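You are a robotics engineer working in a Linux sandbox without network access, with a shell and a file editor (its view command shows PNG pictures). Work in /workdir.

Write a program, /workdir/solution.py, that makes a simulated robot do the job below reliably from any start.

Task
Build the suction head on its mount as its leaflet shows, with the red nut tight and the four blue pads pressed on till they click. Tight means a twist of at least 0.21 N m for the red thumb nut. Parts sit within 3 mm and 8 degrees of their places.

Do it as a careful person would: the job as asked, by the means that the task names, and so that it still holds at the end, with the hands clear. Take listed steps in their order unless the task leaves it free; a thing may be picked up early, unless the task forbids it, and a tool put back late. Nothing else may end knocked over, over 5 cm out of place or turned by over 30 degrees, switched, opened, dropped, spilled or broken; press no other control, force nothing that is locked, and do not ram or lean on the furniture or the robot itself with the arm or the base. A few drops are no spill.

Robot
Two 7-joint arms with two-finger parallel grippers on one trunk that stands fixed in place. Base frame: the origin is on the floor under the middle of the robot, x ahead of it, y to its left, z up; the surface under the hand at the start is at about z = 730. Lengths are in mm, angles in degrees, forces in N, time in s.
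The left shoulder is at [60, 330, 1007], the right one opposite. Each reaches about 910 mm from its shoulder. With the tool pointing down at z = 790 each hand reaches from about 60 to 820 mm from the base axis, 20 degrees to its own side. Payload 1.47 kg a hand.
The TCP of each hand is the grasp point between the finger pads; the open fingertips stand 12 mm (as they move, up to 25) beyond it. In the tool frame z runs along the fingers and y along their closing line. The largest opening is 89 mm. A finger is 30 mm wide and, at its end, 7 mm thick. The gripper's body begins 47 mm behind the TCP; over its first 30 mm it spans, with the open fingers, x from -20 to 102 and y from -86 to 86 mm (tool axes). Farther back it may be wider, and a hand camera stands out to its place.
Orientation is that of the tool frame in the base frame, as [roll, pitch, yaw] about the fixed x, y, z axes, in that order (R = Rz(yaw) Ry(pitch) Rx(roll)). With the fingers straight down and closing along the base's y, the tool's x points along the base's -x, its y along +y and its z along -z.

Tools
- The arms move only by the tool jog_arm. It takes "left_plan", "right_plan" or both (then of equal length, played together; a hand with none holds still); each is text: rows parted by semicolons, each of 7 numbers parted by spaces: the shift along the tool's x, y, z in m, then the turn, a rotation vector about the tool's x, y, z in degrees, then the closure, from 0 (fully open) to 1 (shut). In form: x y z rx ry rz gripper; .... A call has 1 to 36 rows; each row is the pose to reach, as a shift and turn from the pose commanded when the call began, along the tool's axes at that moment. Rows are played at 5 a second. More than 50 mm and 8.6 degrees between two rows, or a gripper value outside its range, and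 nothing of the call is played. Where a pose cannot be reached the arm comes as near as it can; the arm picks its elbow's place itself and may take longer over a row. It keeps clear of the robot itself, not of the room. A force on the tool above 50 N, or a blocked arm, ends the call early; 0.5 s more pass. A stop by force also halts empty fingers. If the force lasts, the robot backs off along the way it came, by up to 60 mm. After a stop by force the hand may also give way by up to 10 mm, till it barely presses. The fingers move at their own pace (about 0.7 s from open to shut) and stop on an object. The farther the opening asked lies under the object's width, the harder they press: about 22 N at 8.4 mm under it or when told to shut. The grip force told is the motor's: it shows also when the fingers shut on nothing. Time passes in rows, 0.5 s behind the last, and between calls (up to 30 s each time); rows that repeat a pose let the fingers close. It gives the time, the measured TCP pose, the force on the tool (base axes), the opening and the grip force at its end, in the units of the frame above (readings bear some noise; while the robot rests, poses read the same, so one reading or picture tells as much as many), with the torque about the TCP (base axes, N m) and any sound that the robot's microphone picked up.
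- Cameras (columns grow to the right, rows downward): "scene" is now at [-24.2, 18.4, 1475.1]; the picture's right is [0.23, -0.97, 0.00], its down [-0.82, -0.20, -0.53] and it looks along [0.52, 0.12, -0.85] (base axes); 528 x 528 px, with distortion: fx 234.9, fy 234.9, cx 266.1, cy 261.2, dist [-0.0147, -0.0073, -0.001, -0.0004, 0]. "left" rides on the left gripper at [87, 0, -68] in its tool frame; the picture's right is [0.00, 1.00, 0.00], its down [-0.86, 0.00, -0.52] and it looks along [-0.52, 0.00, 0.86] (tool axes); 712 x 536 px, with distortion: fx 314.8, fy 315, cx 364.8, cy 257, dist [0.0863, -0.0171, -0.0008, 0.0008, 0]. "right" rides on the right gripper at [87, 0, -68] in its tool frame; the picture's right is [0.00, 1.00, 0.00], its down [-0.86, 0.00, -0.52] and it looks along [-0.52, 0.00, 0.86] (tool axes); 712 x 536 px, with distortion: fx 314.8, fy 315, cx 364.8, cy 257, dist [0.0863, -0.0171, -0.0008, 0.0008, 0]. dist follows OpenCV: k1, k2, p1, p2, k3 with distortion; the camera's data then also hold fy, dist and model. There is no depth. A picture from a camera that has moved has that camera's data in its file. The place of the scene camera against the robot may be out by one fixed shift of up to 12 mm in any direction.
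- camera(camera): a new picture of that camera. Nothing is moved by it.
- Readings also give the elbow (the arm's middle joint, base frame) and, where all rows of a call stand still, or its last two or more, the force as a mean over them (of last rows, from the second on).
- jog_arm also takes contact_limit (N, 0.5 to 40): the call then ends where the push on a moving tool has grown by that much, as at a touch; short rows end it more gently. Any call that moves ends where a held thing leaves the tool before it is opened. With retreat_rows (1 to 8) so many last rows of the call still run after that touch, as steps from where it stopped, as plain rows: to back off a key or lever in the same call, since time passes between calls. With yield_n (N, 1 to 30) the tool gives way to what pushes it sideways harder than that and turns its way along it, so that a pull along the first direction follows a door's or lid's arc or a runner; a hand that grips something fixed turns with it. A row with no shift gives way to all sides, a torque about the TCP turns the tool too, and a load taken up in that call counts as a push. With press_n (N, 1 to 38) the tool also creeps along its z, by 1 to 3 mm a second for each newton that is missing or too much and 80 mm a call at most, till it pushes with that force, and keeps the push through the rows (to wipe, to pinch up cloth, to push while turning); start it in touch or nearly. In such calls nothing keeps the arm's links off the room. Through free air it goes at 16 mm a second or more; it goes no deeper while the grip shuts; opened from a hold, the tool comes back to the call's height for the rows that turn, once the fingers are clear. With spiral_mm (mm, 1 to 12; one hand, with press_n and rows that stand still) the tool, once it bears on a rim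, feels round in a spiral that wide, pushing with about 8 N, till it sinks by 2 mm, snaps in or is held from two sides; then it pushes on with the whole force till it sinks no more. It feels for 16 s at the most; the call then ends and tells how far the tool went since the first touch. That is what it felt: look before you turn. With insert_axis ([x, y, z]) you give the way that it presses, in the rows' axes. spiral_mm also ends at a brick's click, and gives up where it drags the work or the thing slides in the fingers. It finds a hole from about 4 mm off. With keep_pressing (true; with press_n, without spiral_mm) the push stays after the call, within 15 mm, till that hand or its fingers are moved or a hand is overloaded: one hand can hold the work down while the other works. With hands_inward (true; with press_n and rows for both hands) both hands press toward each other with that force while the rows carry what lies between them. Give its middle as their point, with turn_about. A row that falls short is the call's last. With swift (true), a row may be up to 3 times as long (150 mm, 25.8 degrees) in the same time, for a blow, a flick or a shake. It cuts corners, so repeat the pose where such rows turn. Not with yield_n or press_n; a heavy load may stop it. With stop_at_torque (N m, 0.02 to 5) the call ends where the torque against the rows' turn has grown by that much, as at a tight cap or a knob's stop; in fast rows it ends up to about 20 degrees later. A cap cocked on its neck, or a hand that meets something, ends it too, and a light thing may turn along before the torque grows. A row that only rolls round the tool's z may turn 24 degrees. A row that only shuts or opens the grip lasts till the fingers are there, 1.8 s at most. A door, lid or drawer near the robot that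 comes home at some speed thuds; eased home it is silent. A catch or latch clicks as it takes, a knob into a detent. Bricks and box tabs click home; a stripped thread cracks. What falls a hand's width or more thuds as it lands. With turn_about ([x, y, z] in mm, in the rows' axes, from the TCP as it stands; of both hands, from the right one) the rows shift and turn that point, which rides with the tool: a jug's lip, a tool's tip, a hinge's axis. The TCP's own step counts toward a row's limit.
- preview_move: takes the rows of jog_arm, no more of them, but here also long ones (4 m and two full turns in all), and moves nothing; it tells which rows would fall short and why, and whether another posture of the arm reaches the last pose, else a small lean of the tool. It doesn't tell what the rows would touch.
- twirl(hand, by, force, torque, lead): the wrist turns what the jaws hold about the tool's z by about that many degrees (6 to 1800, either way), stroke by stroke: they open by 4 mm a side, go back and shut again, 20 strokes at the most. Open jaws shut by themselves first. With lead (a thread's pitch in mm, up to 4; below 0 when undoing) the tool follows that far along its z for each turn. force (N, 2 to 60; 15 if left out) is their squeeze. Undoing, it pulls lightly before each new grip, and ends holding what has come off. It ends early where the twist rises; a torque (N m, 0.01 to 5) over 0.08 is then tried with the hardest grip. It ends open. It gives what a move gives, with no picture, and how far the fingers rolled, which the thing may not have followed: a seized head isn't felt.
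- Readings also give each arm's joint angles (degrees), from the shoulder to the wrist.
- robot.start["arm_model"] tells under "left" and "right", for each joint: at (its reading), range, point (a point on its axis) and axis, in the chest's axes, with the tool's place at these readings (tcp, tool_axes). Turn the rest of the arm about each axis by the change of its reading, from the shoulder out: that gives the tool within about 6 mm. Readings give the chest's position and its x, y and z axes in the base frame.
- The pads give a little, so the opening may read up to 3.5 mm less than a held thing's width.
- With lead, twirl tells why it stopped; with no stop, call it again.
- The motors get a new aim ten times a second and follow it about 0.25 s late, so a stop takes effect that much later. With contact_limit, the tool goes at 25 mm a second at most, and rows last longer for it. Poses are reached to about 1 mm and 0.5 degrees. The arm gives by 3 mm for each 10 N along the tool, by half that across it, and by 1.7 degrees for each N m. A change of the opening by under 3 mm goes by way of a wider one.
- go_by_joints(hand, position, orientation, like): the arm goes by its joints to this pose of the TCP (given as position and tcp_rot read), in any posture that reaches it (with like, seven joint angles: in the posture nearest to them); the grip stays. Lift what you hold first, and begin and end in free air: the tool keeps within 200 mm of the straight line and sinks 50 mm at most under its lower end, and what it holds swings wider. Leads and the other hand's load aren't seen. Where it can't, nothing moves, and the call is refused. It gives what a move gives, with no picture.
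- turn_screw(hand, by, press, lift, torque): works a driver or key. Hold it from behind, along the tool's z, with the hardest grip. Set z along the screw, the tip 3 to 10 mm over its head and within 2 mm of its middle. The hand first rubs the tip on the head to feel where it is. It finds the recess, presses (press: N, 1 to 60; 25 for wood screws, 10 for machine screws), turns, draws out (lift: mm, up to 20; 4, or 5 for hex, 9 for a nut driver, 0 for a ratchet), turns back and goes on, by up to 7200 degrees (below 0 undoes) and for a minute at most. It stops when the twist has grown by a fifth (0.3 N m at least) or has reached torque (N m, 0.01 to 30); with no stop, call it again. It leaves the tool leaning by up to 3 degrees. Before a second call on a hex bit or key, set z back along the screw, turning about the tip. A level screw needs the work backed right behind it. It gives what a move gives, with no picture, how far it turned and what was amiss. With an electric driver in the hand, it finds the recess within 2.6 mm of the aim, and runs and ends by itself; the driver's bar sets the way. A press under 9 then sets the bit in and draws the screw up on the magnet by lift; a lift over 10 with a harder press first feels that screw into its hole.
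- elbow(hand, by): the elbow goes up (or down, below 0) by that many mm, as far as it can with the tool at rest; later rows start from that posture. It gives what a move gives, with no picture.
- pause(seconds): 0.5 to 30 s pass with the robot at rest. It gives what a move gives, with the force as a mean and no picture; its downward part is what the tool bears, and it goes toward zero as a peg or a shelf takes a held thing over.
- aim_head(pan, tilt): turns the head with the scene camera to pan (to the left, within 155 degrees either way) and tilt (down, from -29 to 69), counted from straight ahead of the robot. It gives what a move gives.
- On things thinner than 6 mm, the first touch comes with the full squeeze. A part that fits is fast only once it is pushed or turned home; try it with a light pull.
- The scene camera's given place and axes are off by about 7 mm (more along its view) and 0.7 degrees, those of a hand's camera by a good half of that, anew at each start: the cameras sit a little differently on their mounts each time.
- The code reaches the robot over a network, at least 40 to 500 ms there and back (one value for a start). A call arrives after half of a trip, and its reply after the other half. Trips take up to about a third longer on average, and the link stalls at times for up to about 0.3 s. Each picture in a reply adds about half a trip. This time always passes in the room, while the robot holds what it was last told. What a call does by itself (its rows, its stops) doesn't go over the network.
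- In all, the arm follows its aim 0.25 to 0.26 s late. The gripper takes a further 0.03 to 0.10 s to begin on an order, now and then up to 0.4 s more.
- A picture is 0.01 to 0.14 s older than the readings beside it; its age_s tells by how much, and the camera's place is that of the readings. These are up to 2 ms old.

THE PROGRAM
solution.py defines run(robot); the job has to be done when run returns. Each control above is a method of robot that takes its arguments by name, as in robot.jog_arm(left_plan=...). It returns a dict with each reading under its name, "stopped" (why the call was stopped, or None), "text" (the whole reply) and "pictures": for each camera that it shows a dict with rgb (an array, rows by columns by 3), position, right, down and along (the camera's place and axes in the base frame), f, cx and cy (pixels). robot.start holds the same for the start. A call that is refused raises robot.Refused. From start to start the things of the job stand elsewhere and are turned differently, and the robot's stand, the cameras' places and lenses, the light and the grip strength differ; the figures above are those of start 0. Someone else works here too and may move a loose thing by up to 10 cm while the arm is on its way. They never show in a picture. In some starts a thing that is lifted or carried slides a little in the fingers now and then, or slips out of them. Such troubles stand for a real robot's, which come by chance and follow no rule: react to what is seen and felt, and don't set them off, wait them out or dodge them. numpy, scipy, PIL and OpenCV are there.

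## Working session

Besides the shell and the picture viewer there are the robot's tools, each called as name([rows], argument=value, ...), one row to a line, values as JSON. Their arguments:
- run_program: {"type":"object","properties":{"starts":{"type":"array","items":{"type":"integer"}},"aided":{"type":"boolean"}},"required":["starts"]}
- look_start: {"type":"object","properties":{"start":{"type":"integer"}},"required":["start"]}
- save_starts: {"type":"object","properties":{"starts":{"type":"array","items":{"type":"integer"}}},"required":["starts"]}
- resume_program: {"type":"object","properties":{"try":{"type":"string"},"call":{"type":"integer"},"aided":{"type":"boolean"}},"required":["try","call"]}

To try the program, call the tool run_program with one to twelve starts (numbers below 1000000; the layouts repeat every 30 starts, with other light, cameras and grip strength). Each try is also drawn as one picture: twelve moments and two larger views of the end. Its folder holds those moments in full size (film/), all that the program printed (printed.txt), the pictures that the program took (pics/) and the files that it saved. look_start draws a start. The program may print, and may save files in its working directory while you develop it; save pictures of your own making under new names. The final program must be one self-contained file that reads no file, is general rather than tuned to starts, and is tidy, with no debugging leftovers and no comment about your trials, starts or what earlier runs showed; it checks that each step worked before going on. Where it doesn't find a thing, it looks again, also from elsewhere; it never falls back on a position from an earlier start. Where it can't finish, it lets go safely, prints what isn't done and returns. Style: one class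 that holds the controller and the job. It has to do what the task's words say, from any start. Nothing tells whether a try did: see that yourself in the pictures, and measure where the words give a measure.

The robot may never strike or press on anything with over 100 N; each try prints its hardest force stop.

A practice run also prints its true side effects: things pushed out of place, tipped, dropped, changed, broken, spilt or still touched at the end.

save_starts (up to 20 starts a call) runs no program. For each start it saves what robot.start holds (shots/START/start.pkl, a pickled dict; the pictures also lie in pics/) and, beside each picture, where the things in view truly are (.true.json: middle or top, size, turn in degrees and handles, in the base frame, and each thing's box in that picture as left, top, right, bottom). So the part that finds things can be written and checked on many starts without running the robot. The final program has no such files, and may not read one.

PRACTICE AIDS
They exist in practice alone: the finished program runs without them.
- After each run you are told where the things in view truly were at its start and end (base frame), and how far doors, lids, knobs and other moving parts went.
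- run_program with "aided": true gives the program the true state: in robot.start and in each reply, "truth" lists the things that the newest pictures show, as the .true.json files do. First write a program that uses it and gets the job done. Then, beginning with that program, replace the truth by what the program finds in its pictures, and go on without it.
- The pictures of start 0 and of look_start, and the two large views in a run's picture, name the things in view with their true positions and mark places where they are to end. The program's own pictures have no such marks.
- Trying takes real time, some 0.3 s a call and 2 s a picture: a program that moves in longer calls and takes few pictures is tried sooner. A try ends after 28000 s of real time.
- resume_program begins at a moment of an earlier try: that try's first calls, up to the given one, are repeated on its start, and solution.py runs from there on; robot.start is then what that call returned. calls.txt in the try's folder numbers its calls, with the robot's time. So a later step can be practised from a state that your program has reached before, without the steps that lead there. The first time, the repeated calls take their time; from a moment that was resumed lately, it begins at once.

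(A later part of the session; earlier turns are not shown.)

```bash
cd /workdir && ls -la . dev dev/src runs && cat dev/src/a_head.py dev/src/a_init.py
```

```text
.:
total 84
drwxr-xr-x  7 agent agent  4096 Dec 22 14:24 .
drwxr-xr-x 22 root  root   4096 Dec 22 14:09 ..
drwxr-xr-x  3 agent agent  4096 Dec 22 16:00 dev
drwxr-xr-x  2 agent agent  4096 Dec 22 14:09 pics
drwxr-xr-x 25 agent agent  4096 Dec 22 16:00 runs
drwxr-xr-x 32 agent agent  4096 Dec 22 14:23 shots
-rw-r--r--  1 agent agent 54901 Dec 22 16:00 solution.py
drwxr-xr-x  3 agent agent  4096 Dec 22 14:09 start0

dev:
total 48
drwxr-xr-x 3 agent agent 4096 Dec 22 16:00 .
drwxr-xr-x 7 agent agent 4096 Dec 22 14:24 ..
-rw-r--r-- 1 agent agent 4179 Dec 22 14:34 ba.py
-rw-r--r-- 1 agent agent 3869 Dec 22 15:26 base.py
-rw-r--r-- 1 agent agent 3456 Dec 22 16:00 dbg.py
-rw-r--r-- 1 agent agent 1624 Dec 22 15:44 layouts.py
-rw-r--r-- 1 agent agent  262 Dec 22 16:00 mk.py
-rw-r--r-- 1 agent agent  699 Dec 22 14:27 mont.py
-rw-r--r-- 1 agent agent 1918 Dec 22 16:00 offline.py
-rw-r--r-- 1 agent agent 1087 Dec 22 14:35 rect.py
drwxr-xr-x 2 agent agent 4096 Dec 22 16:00 src

dev/src:
total 68
drwxr-xr-x 2 agent agent  4096 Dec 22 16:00 .
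drwxr-xr-x 3 agent agent  4096 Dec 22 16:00 ..
-rw-r--r-- 1 agent agent  3194 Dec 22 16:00 a_head.py
-rw-r--r-- 1 agent agent  1234 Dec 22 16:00 a_init.py
-rw-r--r-- 1 agent agent 11455 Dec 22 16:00 b_see.py
-rw-r--r-- 1 agent agent  8606 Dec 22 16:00 c_find.py
-rw-r--r-- 1 agent agent 11534 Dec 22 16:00 d_move.py
-rw-r--r-- 1 agent agent 12780 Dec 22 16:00 e_job.py

runs:
total 100
drwxr-xr-x 25 agent agent 4096 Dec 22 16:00 .
drwxr-xr-x  7 agent agent 4096 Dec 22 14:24 ..
drwxr-xr-x  3 agent agent 4096 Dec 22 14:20 002_start1
drwxr-xr-x  4 agent agent 4096 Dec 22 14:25 004_start0
drwxr-xr-x  4 agent agent 4096 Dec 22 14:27 005_start0
drwxr-xr-x  4 agent agent 4096 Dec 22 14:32 006_start0
drwxr-xr-x  4 agent agent 4096 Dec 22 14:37 007_start0
drwxr-xr-x  4 agent agent 4096 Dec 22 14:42 008_start0
drwxr-xr-x  4 agent agent 4096 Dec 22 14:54 009_start0
drwxr-xr-x  4 agent agent 4096 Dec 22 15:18 010_start0
drwxr-xr-x  4 agent agent 4096 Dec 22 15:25 011_start0
drwxr-xr-x  4 agent agent 4096 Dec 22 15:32 012_start0
drwxr-xr-x  4 agent agent 4096 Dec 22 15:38 013_start30
drwxr-xr-x  4 agent agent 4096 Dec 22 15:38 013_start31
drwxr-xr-x  4 agent agent 4096 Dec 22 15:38 013_start32
drwxr-xr-x  4 agent agent 4096 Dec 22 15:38 013_start33
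drwxr-xr-x  4 agent agent 4096 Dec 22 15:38 013_start34
drwxr-xr-x  4 agent agent 4096 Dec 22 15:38 013_start35
drwxr-xr-x  4 agent agent 4096 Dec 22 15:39 013_start36
drwxr-xr-x  4 agent agent 4096 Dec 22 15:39 013_start37
drwxr-xr-x  4 agent agent 4096 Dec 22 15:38 013_start38
drwxr-xr-x  4 agent agent 4096 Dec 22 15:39 013_start39
drwxr-xr-x  4 agent agent 4096 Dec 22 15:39 013_start40
drwxr-xr-x  4 agent agent 4096 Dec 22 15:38 013_start41
drwxr-xr-x  3 agent agent 4096 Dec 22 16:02 014_start0
"""Builds the suction head on its mount.

Order of the leaflet: coupling, seal, filter, sleeve, seal, cross, red nut, four pads.
Everything is found with the hand cameras, by fitting the parts' outlines to the pictures.
Lengths are in mm, angles in degrees, places in the base frame.
"""
from types import SimpleNamespace as Record

import cv2
import numpy as np
from scipy.spatial.transform import Rotation

HANDS = ("left", "right")
SHOULDERS = {"left": np.array([60.0, 330.0, 1007.0]), "right": np.array([60.0, -330.0, 1007.0])}
UP = np.array([0.0, 0.0, 1.0])
TABLE = 730.0

# Outer profiles (radius, height over the underside) of the round bodies.
PROFILES = {
    "mount": [(41.7, 0), (41.7, 11.7)],
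    "coupling": [(27.7, 0.5), (27.7, 19.6)],
    "seal": [(26.8, 0), (26.8, 4.8)],
    "filter": [(21.7, 1.5), (21.7, 27.6), (19.2, 30)],
    "sleeve": [(26.7, 0), (26.7, 29.7)],
    "cross": [(27.8, 0), (27.8, 11.7)],
    "nut": [(15.4, 4.5), (15.4, 14.7)],
    "pad": [(9.2, 0), (9.2, 11), (13.9, 15), (9, 19), (14.9, 27)],
}
# Hue, hue tolerance and least saturation of the coloured parts.
TINTS = {"seal": (20, 8, 0.53), "sleeve": (151, 22, 0.32), "nut": (2, 10, 0.3),
         "pad": (215, 14, 0.46), "wood": (33, 10, 0.24)}
# Range of brightness of the others, which are all but colourless.
GREYS = {"mount": (0.4, 1.1), "coupling": (0.0, 0.68), "filter": (0.5, 1.1), "cross": (0.4, 1.1)}
# Heights at which an upright part may rest: on the table, on a board, on its pedestal.
RESTS = {"pad": np.array([0.0, 8.0]), "seal": np.array([0.0, 8.0, 15.8])}
NIPPLES = 54.0 * np.array([[1, 0, 0], [0, 1, 0], [-1, 0, 0], [0, -1, 0]])
# Width across the fingers, height of the held spot, and how far the fingertips pass that spot.
GRIPS = {"coupling": (9.6, 65.0, 5.0), "seal": (53.8, 2.5, 4.5), "filter": (43.3, 21.0, 9.0),
         "sleeve": (52.8, 21.0, 9.0), "cross": (60.8, 6.0, 3.8), "nut": (31.2, 9.5, 5.5), "pad": (29.0, 27.0, 16.0)}
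# The leaflet's steps: part, height of its underside when seated, and how far it slides down a close fit.
STEPS = [("coupling", 12.0, 9.0), ("seal", 31.8, 39.0), ("filter", 36.7, 34.0), ("sleeve", 36.7, 31.0),
         ("seal", 66.7, 15.0), ("cross", 71.7, 11.0), ("nut", 83.6, 15.0), *[("pad", 83.6, 10.0)] * 4]
STUD_TOP = TABLE + 98.0
TRAVEL = TABLE + 160.0


def turn(axis, degrees):
    return Rotation.from_euler(axis, degrees, degrees=True).as_matrix()


def wrap(angle, period=360.0):
    return (angle + period / 2) % period - period / 2


def heading(vector):
    return np.degrees(np.arctan2(vector[1], vector[0]))


def circle(radius, height, count=24, shift=0.0):
    angles = (np.arange(count) + shift) * 2 * np.pi / count
    return np.c_[radius * np.cos(angles), radius * np.sin(angles), np.full(count, height)]


def tool_axes(yaw, tilt):
    """Tool frame with its camera side toward yaw and its fingers leaning that way by tilt."""
    return turn("z", yaw) @ turn("y", -tilt) @ np.diag([1.0, -1.0, -1.0])


def fingertip(width):
    """How far the fingertips stand beyond the TCP at an opening."""
    return np.sqrt(55.0 ** 2 - (width / 2 - 9.0) ** 2) - 30.0


class Setback(Exception):
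    """A step did not go as it should."""


class Builder:
    """Sees, moves and builds."""

    def __init__(self, robot):
        self.robot = robot
        self.state = robot.start
        self.shapes = self.make_shapes()
        self.cameras = {}
        for hand in HANDS:
            picture = robot.start["pictures"][hand]
            tool = Rotation.from_euler("xyz", self.state[hand + "_tcp_rot"], degrees=True).as_matrix()
            self.cameras[hand] = Record(given=tool.T @ np.array([picture["right"], picture["down"], picture["along"]]).T,
                                        place=tool.T @ (np.array(picture["position"]) - self.state[hand + "_position"]),
                                        error=np.zeros(7))
        self.aims = {hand: self.pose(hand) for hand in HANDS}
        self.openings = {hand: 89.0 for hand in HANDS}
        self.mount = self.leaflet = self.held = self.area = None
        self.mounts = {}            # the mount as each hand measures it
        self.parts = []             # loose parts
        self.built = []             # seated parts
        self.overview = []          # the last pictures of the whole bench
        self.boards = np.zeros((0, 3))
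        self.blocked = []           # poses that an arm did not get to
```

```bash
cd /workdir && cat dev/src/b_see.py dev/src/c_find.py
```

```text
    # ------------------------------------------------------------------ shapes

    @staticmethod
    def lathe(profile, creases=False, count=48):
        """Edge samples of a round body: point, tangent, both faces' normals, crease flag."""
        def ring(radial, height, shift=0.0):
            return circle(radial, height, count, shift)
        corners = np.array([(0, profile[0][1]), *profile, (0, profile[-1][1])], float)
        steps = np.diff(corners, axis=0)
        lengths = np.linalg.norm(steps, axis=1)
        steps /= lengths[:, None]
        rows = []
        for i, (radius, height) in enumerate(profile):
            (r0, z0), (r1, z1) = steps[i], steps[i + 1]
            crease = np.full(count, creases and i == len(profile) - 1)
            rows.append(np.c_[ring(radius, height), ring(1, 0, count / 4), ring(z0, -r0), ring(z1, -r1), crease])
            for along in np.arange(2.0, lengths[i + 1] - 1, 2.5) if i + 1 < len(profile) else ():
                rows.append(np.c_[ring(radius + along * r1, height + along * z1), ring(r1, z1),
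                                  ring(z1, -r1, -0.5), ring(z1, -r1, 0.5), np.zeros(count)])
        return np.vstack(rows)

    @staticmethod
    def lugs(yaws, inner, outer, half, height):
        """Edge samples round the tops of straight arms that stand out from a hub."""
        side = np.arange(inner + 2, outer - 1, 3.0)
        rows = [[x, s * half, height, 1, 0, 0, 0, s, 0, 0, 0, 1, 1] for x in side for s in (-1, 1)]
        rows += [[outer, y, height, 0, 1, 0, 1, 0, 0, 0, 0, 1, 1] for y in np.linspace(2 - half, half - 2, 7)]
        rows = np.array(rows, float)
        return np.vstack([np.c_[(rows[:, :12].reshape(-1, 3) @ turn("z", yaw).T).reshape(-1, 12), rows[:, 12]]
                          for yaw in yaws])

    def make_shapes(self):
        shapes = {kind: self.lathe(profile, kind == "coupling") for kind, profile in PROFILES.items()}
        disc, hub = (self.lathe(PROFILES[kind], True, 72) for kind in ("mount", "cross"))
        shapes["mount"] = np.vstack([disc[disc[:, 12] > 0], self.lugs((0, 180), 42, 61.9, 11.8, 4.3)])
        hub = hub[(hub[:, 12] > 0) & (np.abs(hub[:, :2]).min(axis=1) > 13)]
        shapes["cross"] = np.vstack([hub, self.lugs((0, 90, 180, 270), 26, 66.8, 10.8, 11.5)])
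        return shapes

    # ------------------------------------------------------------------ pictures

    def make_view(self, hand, picture, readings):
        """A picture with the pose of the tool that took it."""
        given = np.array([picture["right"], picture["down"], picture["along"]]).T
        image = cv2.GaussianBlur(np.asarray(picture["rgb"], np.float32), (0, 0), 0.7)
        return Record(hand=hand, image=image, hsv=cv2.cvtColor(image / 255, cv2.COLOR_RGB2HSV),
                      tcp=np.array(readings[hand + "_position"], float),
                      tool=Rotation.from_matrix(given @ self.cameras[hand].given.T).as_matrix(),
                      width=readings[hand + "_grip_width"], dist=np.array(picture["dist"], float),
                      lens=np.array([[picture["f"], 0, picture["cx"]], [0, picture["fy"], picture["cy"]], [0, 0, 1]]))

    def eye(self, view):
        """Place and axes of the camera of a view, with the calibration applied."""
        camera = self.cameras[view.hand]
        axes = view.tool @ camera.given
        place = view.tcp + view.tool @ camera.place + axes @ camera.error[:3] + UP * camera.error[6]
        return place, axes @ Rotation.from_rotvec(camera.error[3:6]).as_matrix()

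    def project(self, view, points):
        place, axes = self.eye(view)
        local = (points - place) @ axes
        x, y = np.clip(local[:, :2] / np.maximum(local[:, 2:], 1.0), -1.6, 1.6).T
        k1, k2, p1, p2, k3 = view.dist
        r2 = x * x + y * y
        gain = 1 + r2 * (k1 + r2 * (k2 + r2 * k3))
        bent = np.c_[x * gain + 2 * p1 * x * y + p2 * (r2 + 2 * x * x), y * gain + 2 * p2 * x * y + p1 * (r2 + 2 * y * y)]
        return bent * np.diag(view.lens)[:2] + view.lens[:2, 2]

    def on_plane(self, view, pixel, height):
        """Where the ray through a pixel meets a level plane, or None."""
        place, axes = self.eye(view)
        ray = axes @ np.r_[cv2.undistortPoints(np.array([[pixel]], float), view.lens, view.dist).ravel(), 1]
        return place + ray * (height - place[2]) / ray[2] if ray[2] < -0.3 else None

    def visible(self, view, points, margin=6):
        """Which points lie in the picture and are not hidden by the gripper."""
        pixels = self.project(view, points)
        seen = np.all((pixels > margin) & (pixels < np.array(view.image.shape[1::-1]) - margin), axis=1)
        tcp = view.tcp + UP * self.cameras[view.hand].error[6]
        start, ends = (self.eye(view)[0] - tcp) @ view.tool, (points - tcp) @ view.tool
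        for x in (17.0, 0.0, -17.0):
            share = (start[0] - x) / np.maximum(start[0] - ends[:, 0], 1e-6)
            _, y, z = (start + (ends - start) * share[:, None]).T
            back, beside = fingertip(view.width) + 1.5 - z, np.abs(y) - view.width / 2
            finger = (back > 0) & (beside > -0.5) & (beside < 11 + 0.5 * back)
            seen &= ~((share < 1) & (finger | (z < -38)))
        return seen

    @staticmethod
    def tinted(kind, hsv):
        hue, tolerance, saturation = TINTS[kind]
        return (np.abs(wrap(hsv[..., 0] - hue)) < tolerance) & (hsv[..., 1] > saturation) & (hsv[..., 2] > 0.06)

    def from_above(self, view, centre, half, scale=1.5):
        """The picture redrawn as a map of the level plane through centre: colours, validity, places."""
        ticks = np.arange(-half, half + 0.1, scale)
        places = centre + np.dstack([*np.meshgrid(ticks, ticks, indexing="ij"), np.zeros((len(ticks),) * 2)])
        pixels = self.project(view, places.reshape(-1, 3)).reshape(len(ticks), -1, 2).astype(np.float32)
        valid = self.visible(view, places.reshape(-1, 3)).reshape(len(ticks), -1)
        return cv2.remap(view.image, pixels, None, cv2.INTER_LINEAR, borderMode=cv2.BORDER_REPLICATE), valid, places

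    # ------------------------------------------------------------------ fitting outlines

    def outline(self, view, part):
        """The part's edge samples that the view should show: places, pixels and outward normals."""
        shape = self.shapes[part.kind]
        points = shape[:, :3] @ part.axes.T + part.place
        tangents, first, second = (shape[:, i:i + 3] @ part.axes.T for i in (3, 6, 9))
        toward = self.eye(view)[0] - points
        front, other = (first * toward).sum(axis=1) > 0, (second * toward).sum(axis=1) > 0
        keep = (front != other) | (front & other & (shape[:, 12] > 0))
        points, tangents, outward = points[keep], tangents[keep], (first + second)[keep]
        pixels = self.project(view, points)
        normals = (self.project(view, points + 0.2 * tangents) - pixels)[:, ::-1] * [1, -1]
        normals /= np.linalg.norm(normals, axis=1, keepdims=True) + 1e-9
        normals *= np.sign(((self.project(view, points + 0.2 * outward) - pixels) * normals).sum(axis=1))[:, None]
        keep = self.visible(view, points)
        share = keep.mean()
        if part.kind == "pad":
            rings = [self.project(view, circle(r, z) @ part.axes.T + part.place) for r, z in PROFILES["pad"]]
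            for pair in zip(rings, rings[1:]):
                hull = cv2.convexHull(np.vstack(pair).astype(np.float32))
                keep &= np.array([cv2.pointPolygonTest(hull, tuple(p), False) < 0 for p in pixels + normals])
        return points[keep], pixels[keep], normals[keep], share

    def find_edges(self, view, kind, pixels, normals, reach):
        """Offsets along the normals to the likeliest edges, and which of them are real."""
        offsets = np.arange(-reach - 3, reach + 3.1, 0.5)
        lines = (pixels[:, None] + offsets[None, :, None] * normals[:, None]).astype(np.float32)
        colours = np.clip(cv2.remap(view.image, lines, None, cv2.INTER_CUBIC, borderMode=cv2.BORDER_REPLICATE), 0, 255)
        slope = np.linalg.norm(colours[:, 6:-4] - colours[:, 4:-6], axis=2)
        offsets = offsets[5:-5]
        if kind in TINTS:
            inside = self.tinted(kind, cv2.cvtColor(colours / 255, cv2.COLOR_RGB2HSV))
            fitting = (inside[:, :-10] | inside[:, 2:-8]) & ~inside[:, 10:]
        elif kind == "filter":
            fitting = colours[:, :-10].min(axis=2) > colours[:, 10:].min(axis=2) + 10
        else:
            fitting = np.ones(slope.shape, bool)
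        before, peak, after = slope[:, :-2], slope[:, 1:-1], slope[:, 2:]
        merit = np.sqrt(peak) * np.exp(-0.5 * (offsets[1:-1] / reach) ** 2)
        merit *= (peak >= before) & (peak > after) & (peak > 5) & fitting[:, 1:-1]
        best = (np.arange(len(pixels)), merit.argmax(axis=1))
        fine = 0.25 * (before - after)[best] / np.minimum((before - 2 * peak + after)[best], -1e-6)
        return offsets[1:-1][best[1]] + fine, merit[best] > 0

    def fit(self, parts, views, spreads, reaches=(8, 6, 4, 3, 2, 2), frame=np.eye(3), calibrate=None):
        """Moves the parts' outlines onto the edges in the views, and with them one camera if asked.

        spreads tells how far each part may stray: three shifts and three turns along the axes of frame.
        Each part gets a score: the share of its outline that was found.
        """
        size = 6 * len(parts)
        stray = np.r_[np.ravel(np.array([*spreads, (4, 4, 4, 0.5, 0.5, 0.5)]) * np.repeat([1, np.pi / 180], 3)), 2.0]
        gone = np.r_[np.zeros(size), self.cameras[calibrate].error if calibrate else np.zeros(7)]
        for reach in reaches:
            normal, pull = np.diag(stray ** -2.0), -gone / stray ** 2
            for i, part in enumerate(parts):
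                hits = total = part.shown = 0
                for view in views:
                    points, pixels, normals, share = self.outline(view, part)
                    if share < 0.4 or len(points) < 12:
                        continue
                    errors, real = self.find_edges(view, part.kind, pixels, normals, reach)
                    hits, total = hits + np.sum(real & (np.abs(errors) < 1)), total + len(points)
                    part.shown = max(part.shown, share)
                    place, axes = self.eye(view)
                    local = (points - place) @ axes
                    sense = np.c_[normals, -(normals * local[:, :2]).sum(axis=1) / local[:, 2]] * view.lens[0, 0] / local[:, 2:]
                    rows = np.zeros((len(points), size + 7))
                    rows[:, 6 * i:6 * i + 6] = np.c_[sense @ axes.T @ frame, np.cross(points - part.place, sense @ axes.T) @ frame]
                    if calibrate:
                        rows[:, size:] = np.c_[-sense, -np.cross(local, sense), -sense @ axes[2]]
                    weights = real / (1 + (errors / max(0.4, reach / 5)) ** 2)
                    normal += rows.T @ (rows * weights[:, None])
                    pull += rows.T @ (weights * errors)
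                part.score = hits / max(total, 1)
            step = np.linalg.solve(normal, pull)
            gone += step
            for part, change in zip(parts, step[:size].reshape(-1, 6)):
                part.place = part.place + frame @ change[:3]
                part.axes = Rotation.from_rotvec(frame @ change[3:]).as_matrix() @ part.axes
            if calibrate:
                self.cameras[calibrate].error = gone[size:].copy()

    # ------------------------------------------------------------------ finding things

    @staticmethod
    def middle(part):
        return part.place + part.axes[:, 2] * PROFILES[part.kind][-1][1] / 2

    @staticmethod
    def lowest(part):
        """Height of the part's lowest point."""
        rise = part.axes[2, 2]
        rings = [(0, 0), *PROFILES[part.kind]]
        return part.place[2] + min(z * rise - r * np.sqrt(max(0.0, 1 - rise ** 2)) for r, z in rings)

    def laid(self, kind, view, pixel, axes):
        """A part with these axes, resting on the table where a pixel shows its middle."""
        part = Record(kind=kind, place=np.zeros(3), axes=axes)
        part.place[2] = TABLE - self.lowest(part)
        part.place = part.place + self.on_plane(view, pixel, self.middle(part)[2]) - self.middle(part)
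        return part

    def blobs(self, view, kind):
        """Middle pixels of the patches that have a part's colour and about its size."""
        if kind in TINTS:
            mask = self.tinted(kind, view.hsv)
        else:
            mask = (view.hsv[..., 1] < 0.2) & (view.hsv[..., 2] > 1.3 * np.median(view.hsv[..., 2]))
        mask = cv2.morphologyEx(mask.astype(np.uint8), cv2.MORPH_OPEN, np.ones((3, 3)))
        for contour in cv2.findContours(mask, cv2.RETR_EXTERNAL, cv2.CHAIN_APPROX_SIMPLE)[0]:
            moments = cv2.moments(cv2.convexHull(contour))
            if moments["m00"] < 80:
                continue
            pixel = (moments["m10"] / moments["m00"], moments["m01"] / moments["m00"])
            spot = self.on_plane(view, pixel, TABLE + 15)
            if spot is not None and self.before_leaflet(spot) > 0:
                place, axes = self.eye(view)
                radius = max(r for r, _ in PROFILES[kind]) * view.lens[0, 0] / ((spot - place) @ axes[:, 2])
                if 0.5 < moments["m00"] / (np.pi * radius ** 2) < 2.6:
                    yield pixel

    def matches(self, view, kind):
        """Upright parts whose top face lines up with the edges in the view."""
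        shape = self.shapes[kind]
        radius, height = PROFILES[kind][-1]
        top = shape[(shape[:, 12] > 0) | (shape[:, 2] == height)]
        if kind == "filter":
            top = top * np.r_[[21 / radius] * 2, np.ones(11)]
        above = self.eye(view)[0][2] - TABLE
        centre = self.on_plane(view, (view.lens[0, 2], 0.8 * view.lens[1, 2]), TABLE + height)
        colours, valid, places = self.from_above(view, centre, min(1.1 * above, 420))
        grey = colours.mean(axis=2)
        dx, dy = cv2.Sobel(grey, cv2.CV_32F, 0, 1) / 8, cv2.Sobel(grey, cv2.CV_32F, 1, 0) / 8
        field = [cv2.GaussianBlur(f * valid / (dx * dx + dy * dy + 12), (0, 0), 0.8) for f in (dx * dx - dy * dy, 2 * dx * dy)]
        yaws = {"mount": range(0, 180, 10), "cross": range(0, 90, 5)}.get(kind, [0])
        scores = []
        for yaw in yaws:
            cells = tuple(np.round((top[:, :3] @ turn("z", yaw).T)[:, :2].T / 1.5).astype(int) + 48)
            angles = 2 * (np.arctan2(top[:, 4], top[:, 3]) + np.radians(yaw + 90))
            kernels = np.zeros((2, 97, 97), np.float32)
            np.add.at(kernels[0], cells, np.cos(angles) / len(top))
            np.add.at(kernels[1], cells, np.sin(angles) / len(top))
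            scores.append(sum(cv2.filter2D(f, -1, k, borderType=cv2.BORDER_CONSTANT) for f, k in zip(field, kernels)))
        best = np.max(scores, axis=0)
        peaks = np.argwhere((best == cv2.dilate(best, np.ones((21, 21)))) & (best > 0.25))
        for i, j in sorted(peaks, key=lambda cell: -best[tuple(cell)])[:12]:
            if self.before_leaflet(places[i, j]) > 0:
                yaw = yaws[int(np.argmax([score[i, j] for score in scores]))]
                yield Record(kind=kind, place=places[i, j] - UP * height, axes=turn("z", yaw))

    def looks_right(self, view, part):
        """Whether the top face of an upright colourless part has its proper shade."""
        radius, height = PROFILES[part.kind][-1]
        face = np.vstack([circle(share * radius, height) for share in (0.7, 0.9)]) + part.place
        pixels = self.project(view, face[self.visible(view, face)]).astype(int)
        if len(pixels) < 24:
            return False
        hsv = view.hsv[pixels[:, 1], pixels[:, 0]]
        _, saturation, value = np.median(hsv, axis=0)
        darkest, brightest = GREYS[part.kind]
        return (darkest < value < brightest and saturation < (0.42 if value < 0.4 else 0.25)
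                and self.tinted("sleeve", hsv).mean() < 0.15)

    def fit_upright(self, part, views):
        """Fits a standing part, and puts it on the nearest height that it can rest at."""
        if part.kind in RESTS:
            self.fit([part], views, [(6, 6, 8, 0.01, 0.01, 0.01)], (8, 6, 4, 3, 2))
            rest = min(TABLE + RESTS[part.kind], key=lambda height: abs(height - part.place[2]))
            sight = part.place - self.eye(views[0])[0]
            part.place = part.place + sight * (rest - part.place[2]) / sight[2]
        self.fit([part], views, [(6, 6, 0.1, 0.01, 0.01, 0.01 if part.kind in TINTS else 8)])
        return part

    def read_blob(self, view, kind, pixel):
        """The pose that explains a patch best: standing, upside down or lying on its side."""
        poses = [self.fit_upright(self.laid(kind, view, pixel, np.eye(3)), [view])] if kind in TINTS else []
        if kind == "seal" or poses and poses[0].score > 0.9:
            return poses[0]
        others = [turn("z", yaw) @ turn("y", 82 if kind == "pad" else 90) for yaw in range(0, 360 if kind == "pad" else 180, 30)]
        for axes in others + [turn("x", 180)] * (kind == "pad"):
            part = self.laid(kind, view, pixel, axes)
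            loose = axes[2, 2] > -0.5
            self.fit([part], [view], [(5, 5, 1.0 if loose else 0.1, *([3, 3, 15] if loose else [0.01] * 3))])
            part.score -= 0.08
            poses.append(part)
        return max(poses, key=lambda part: part.score)

    def detect(self, views, kinds):
        """The loose parts of these kinds that the views show, best first."""
        found = []
        for view in views:
            for kind in kinds:
                seen = []
                if kind in GREYS:
                    seen = [self.fit_upright(part, [view]) for part in self.matches(view, kind) if self.looks_right(view, part)]
                if kind in TINTS or kind == "filter" and not any(part.score > 0.55 for part in seen):
                    seen += [self.read_blob(view, kind, pixel) for pixel in self.blobs(view, kind)]
                built = [self.project(view, self.middle(part)[None]) for part in self.built if part.kind == kind]
                for part in seen:
                    pixel = self.project(view, self.middle(part)[None])
                    if part.score > 0.5 and part.shown > 0.7 and all(np.linalg.norm(pixel - other) > 20 for other in built):
                        part.view = view
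                        found.append(part)
        found.sort(key=lambda part: -part.score * part.shown)
        return [part for i, part in enumerate(found) if all(self.apart(part, other) > 22 for other in found[:i])]

    def apart(self, part, other):
        return np.linalg.norm((self.middle(part) - self.middle(other))[:2])

    def find_leaflet(self, views):
        """The foot of the leaflet behind the mount: a long straight step from dark to bright."""
        best = (12.0, None)
        for view in views:
            colours, valid, places = self.from_above(view, self.mount.place + [200, 0, 0], 150, 2.0)
            grey = np.where(valid, colours.min(axis=2), np.nan).astype(np.float32)
            for yaw in range(-16, 17, 2):
                spin = cv2.getRotationMatrix2D((75, 75), -yaw, 1)
                turned = cv2.warpAffine(grey, spin, (151, 151), flags=cv2.INTER_NEAREST, borderValue=np.nan)
                step = np.nan_to_num(turned[4:] - turned[:-4])
                strength = np.percentile(step[:, 15:-15], 45, axis=1)
                row = int(np.argmax(strength >= 0.8 * strength.max()))
                if strength.max() > best[0]:
                    away = turn("z", yaw)[:, 0]
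                    best = (strength.max(), Record(away=away, foot=places[75, 75] + away * 2.0 * (row + 3 - 75)))
        return best[1]

    def before_leaflet(self, points):
        """Distance of points in front of the leaning leaflet."""
        if self.leaflet is None:
            return np.full(np.shape(points)[:-1], 1000.0)
        return 0.94 * (self.leaflet.foot - points) @ self.leaflet.away + 0.31 * (points[..., 2] - TABLE)
```

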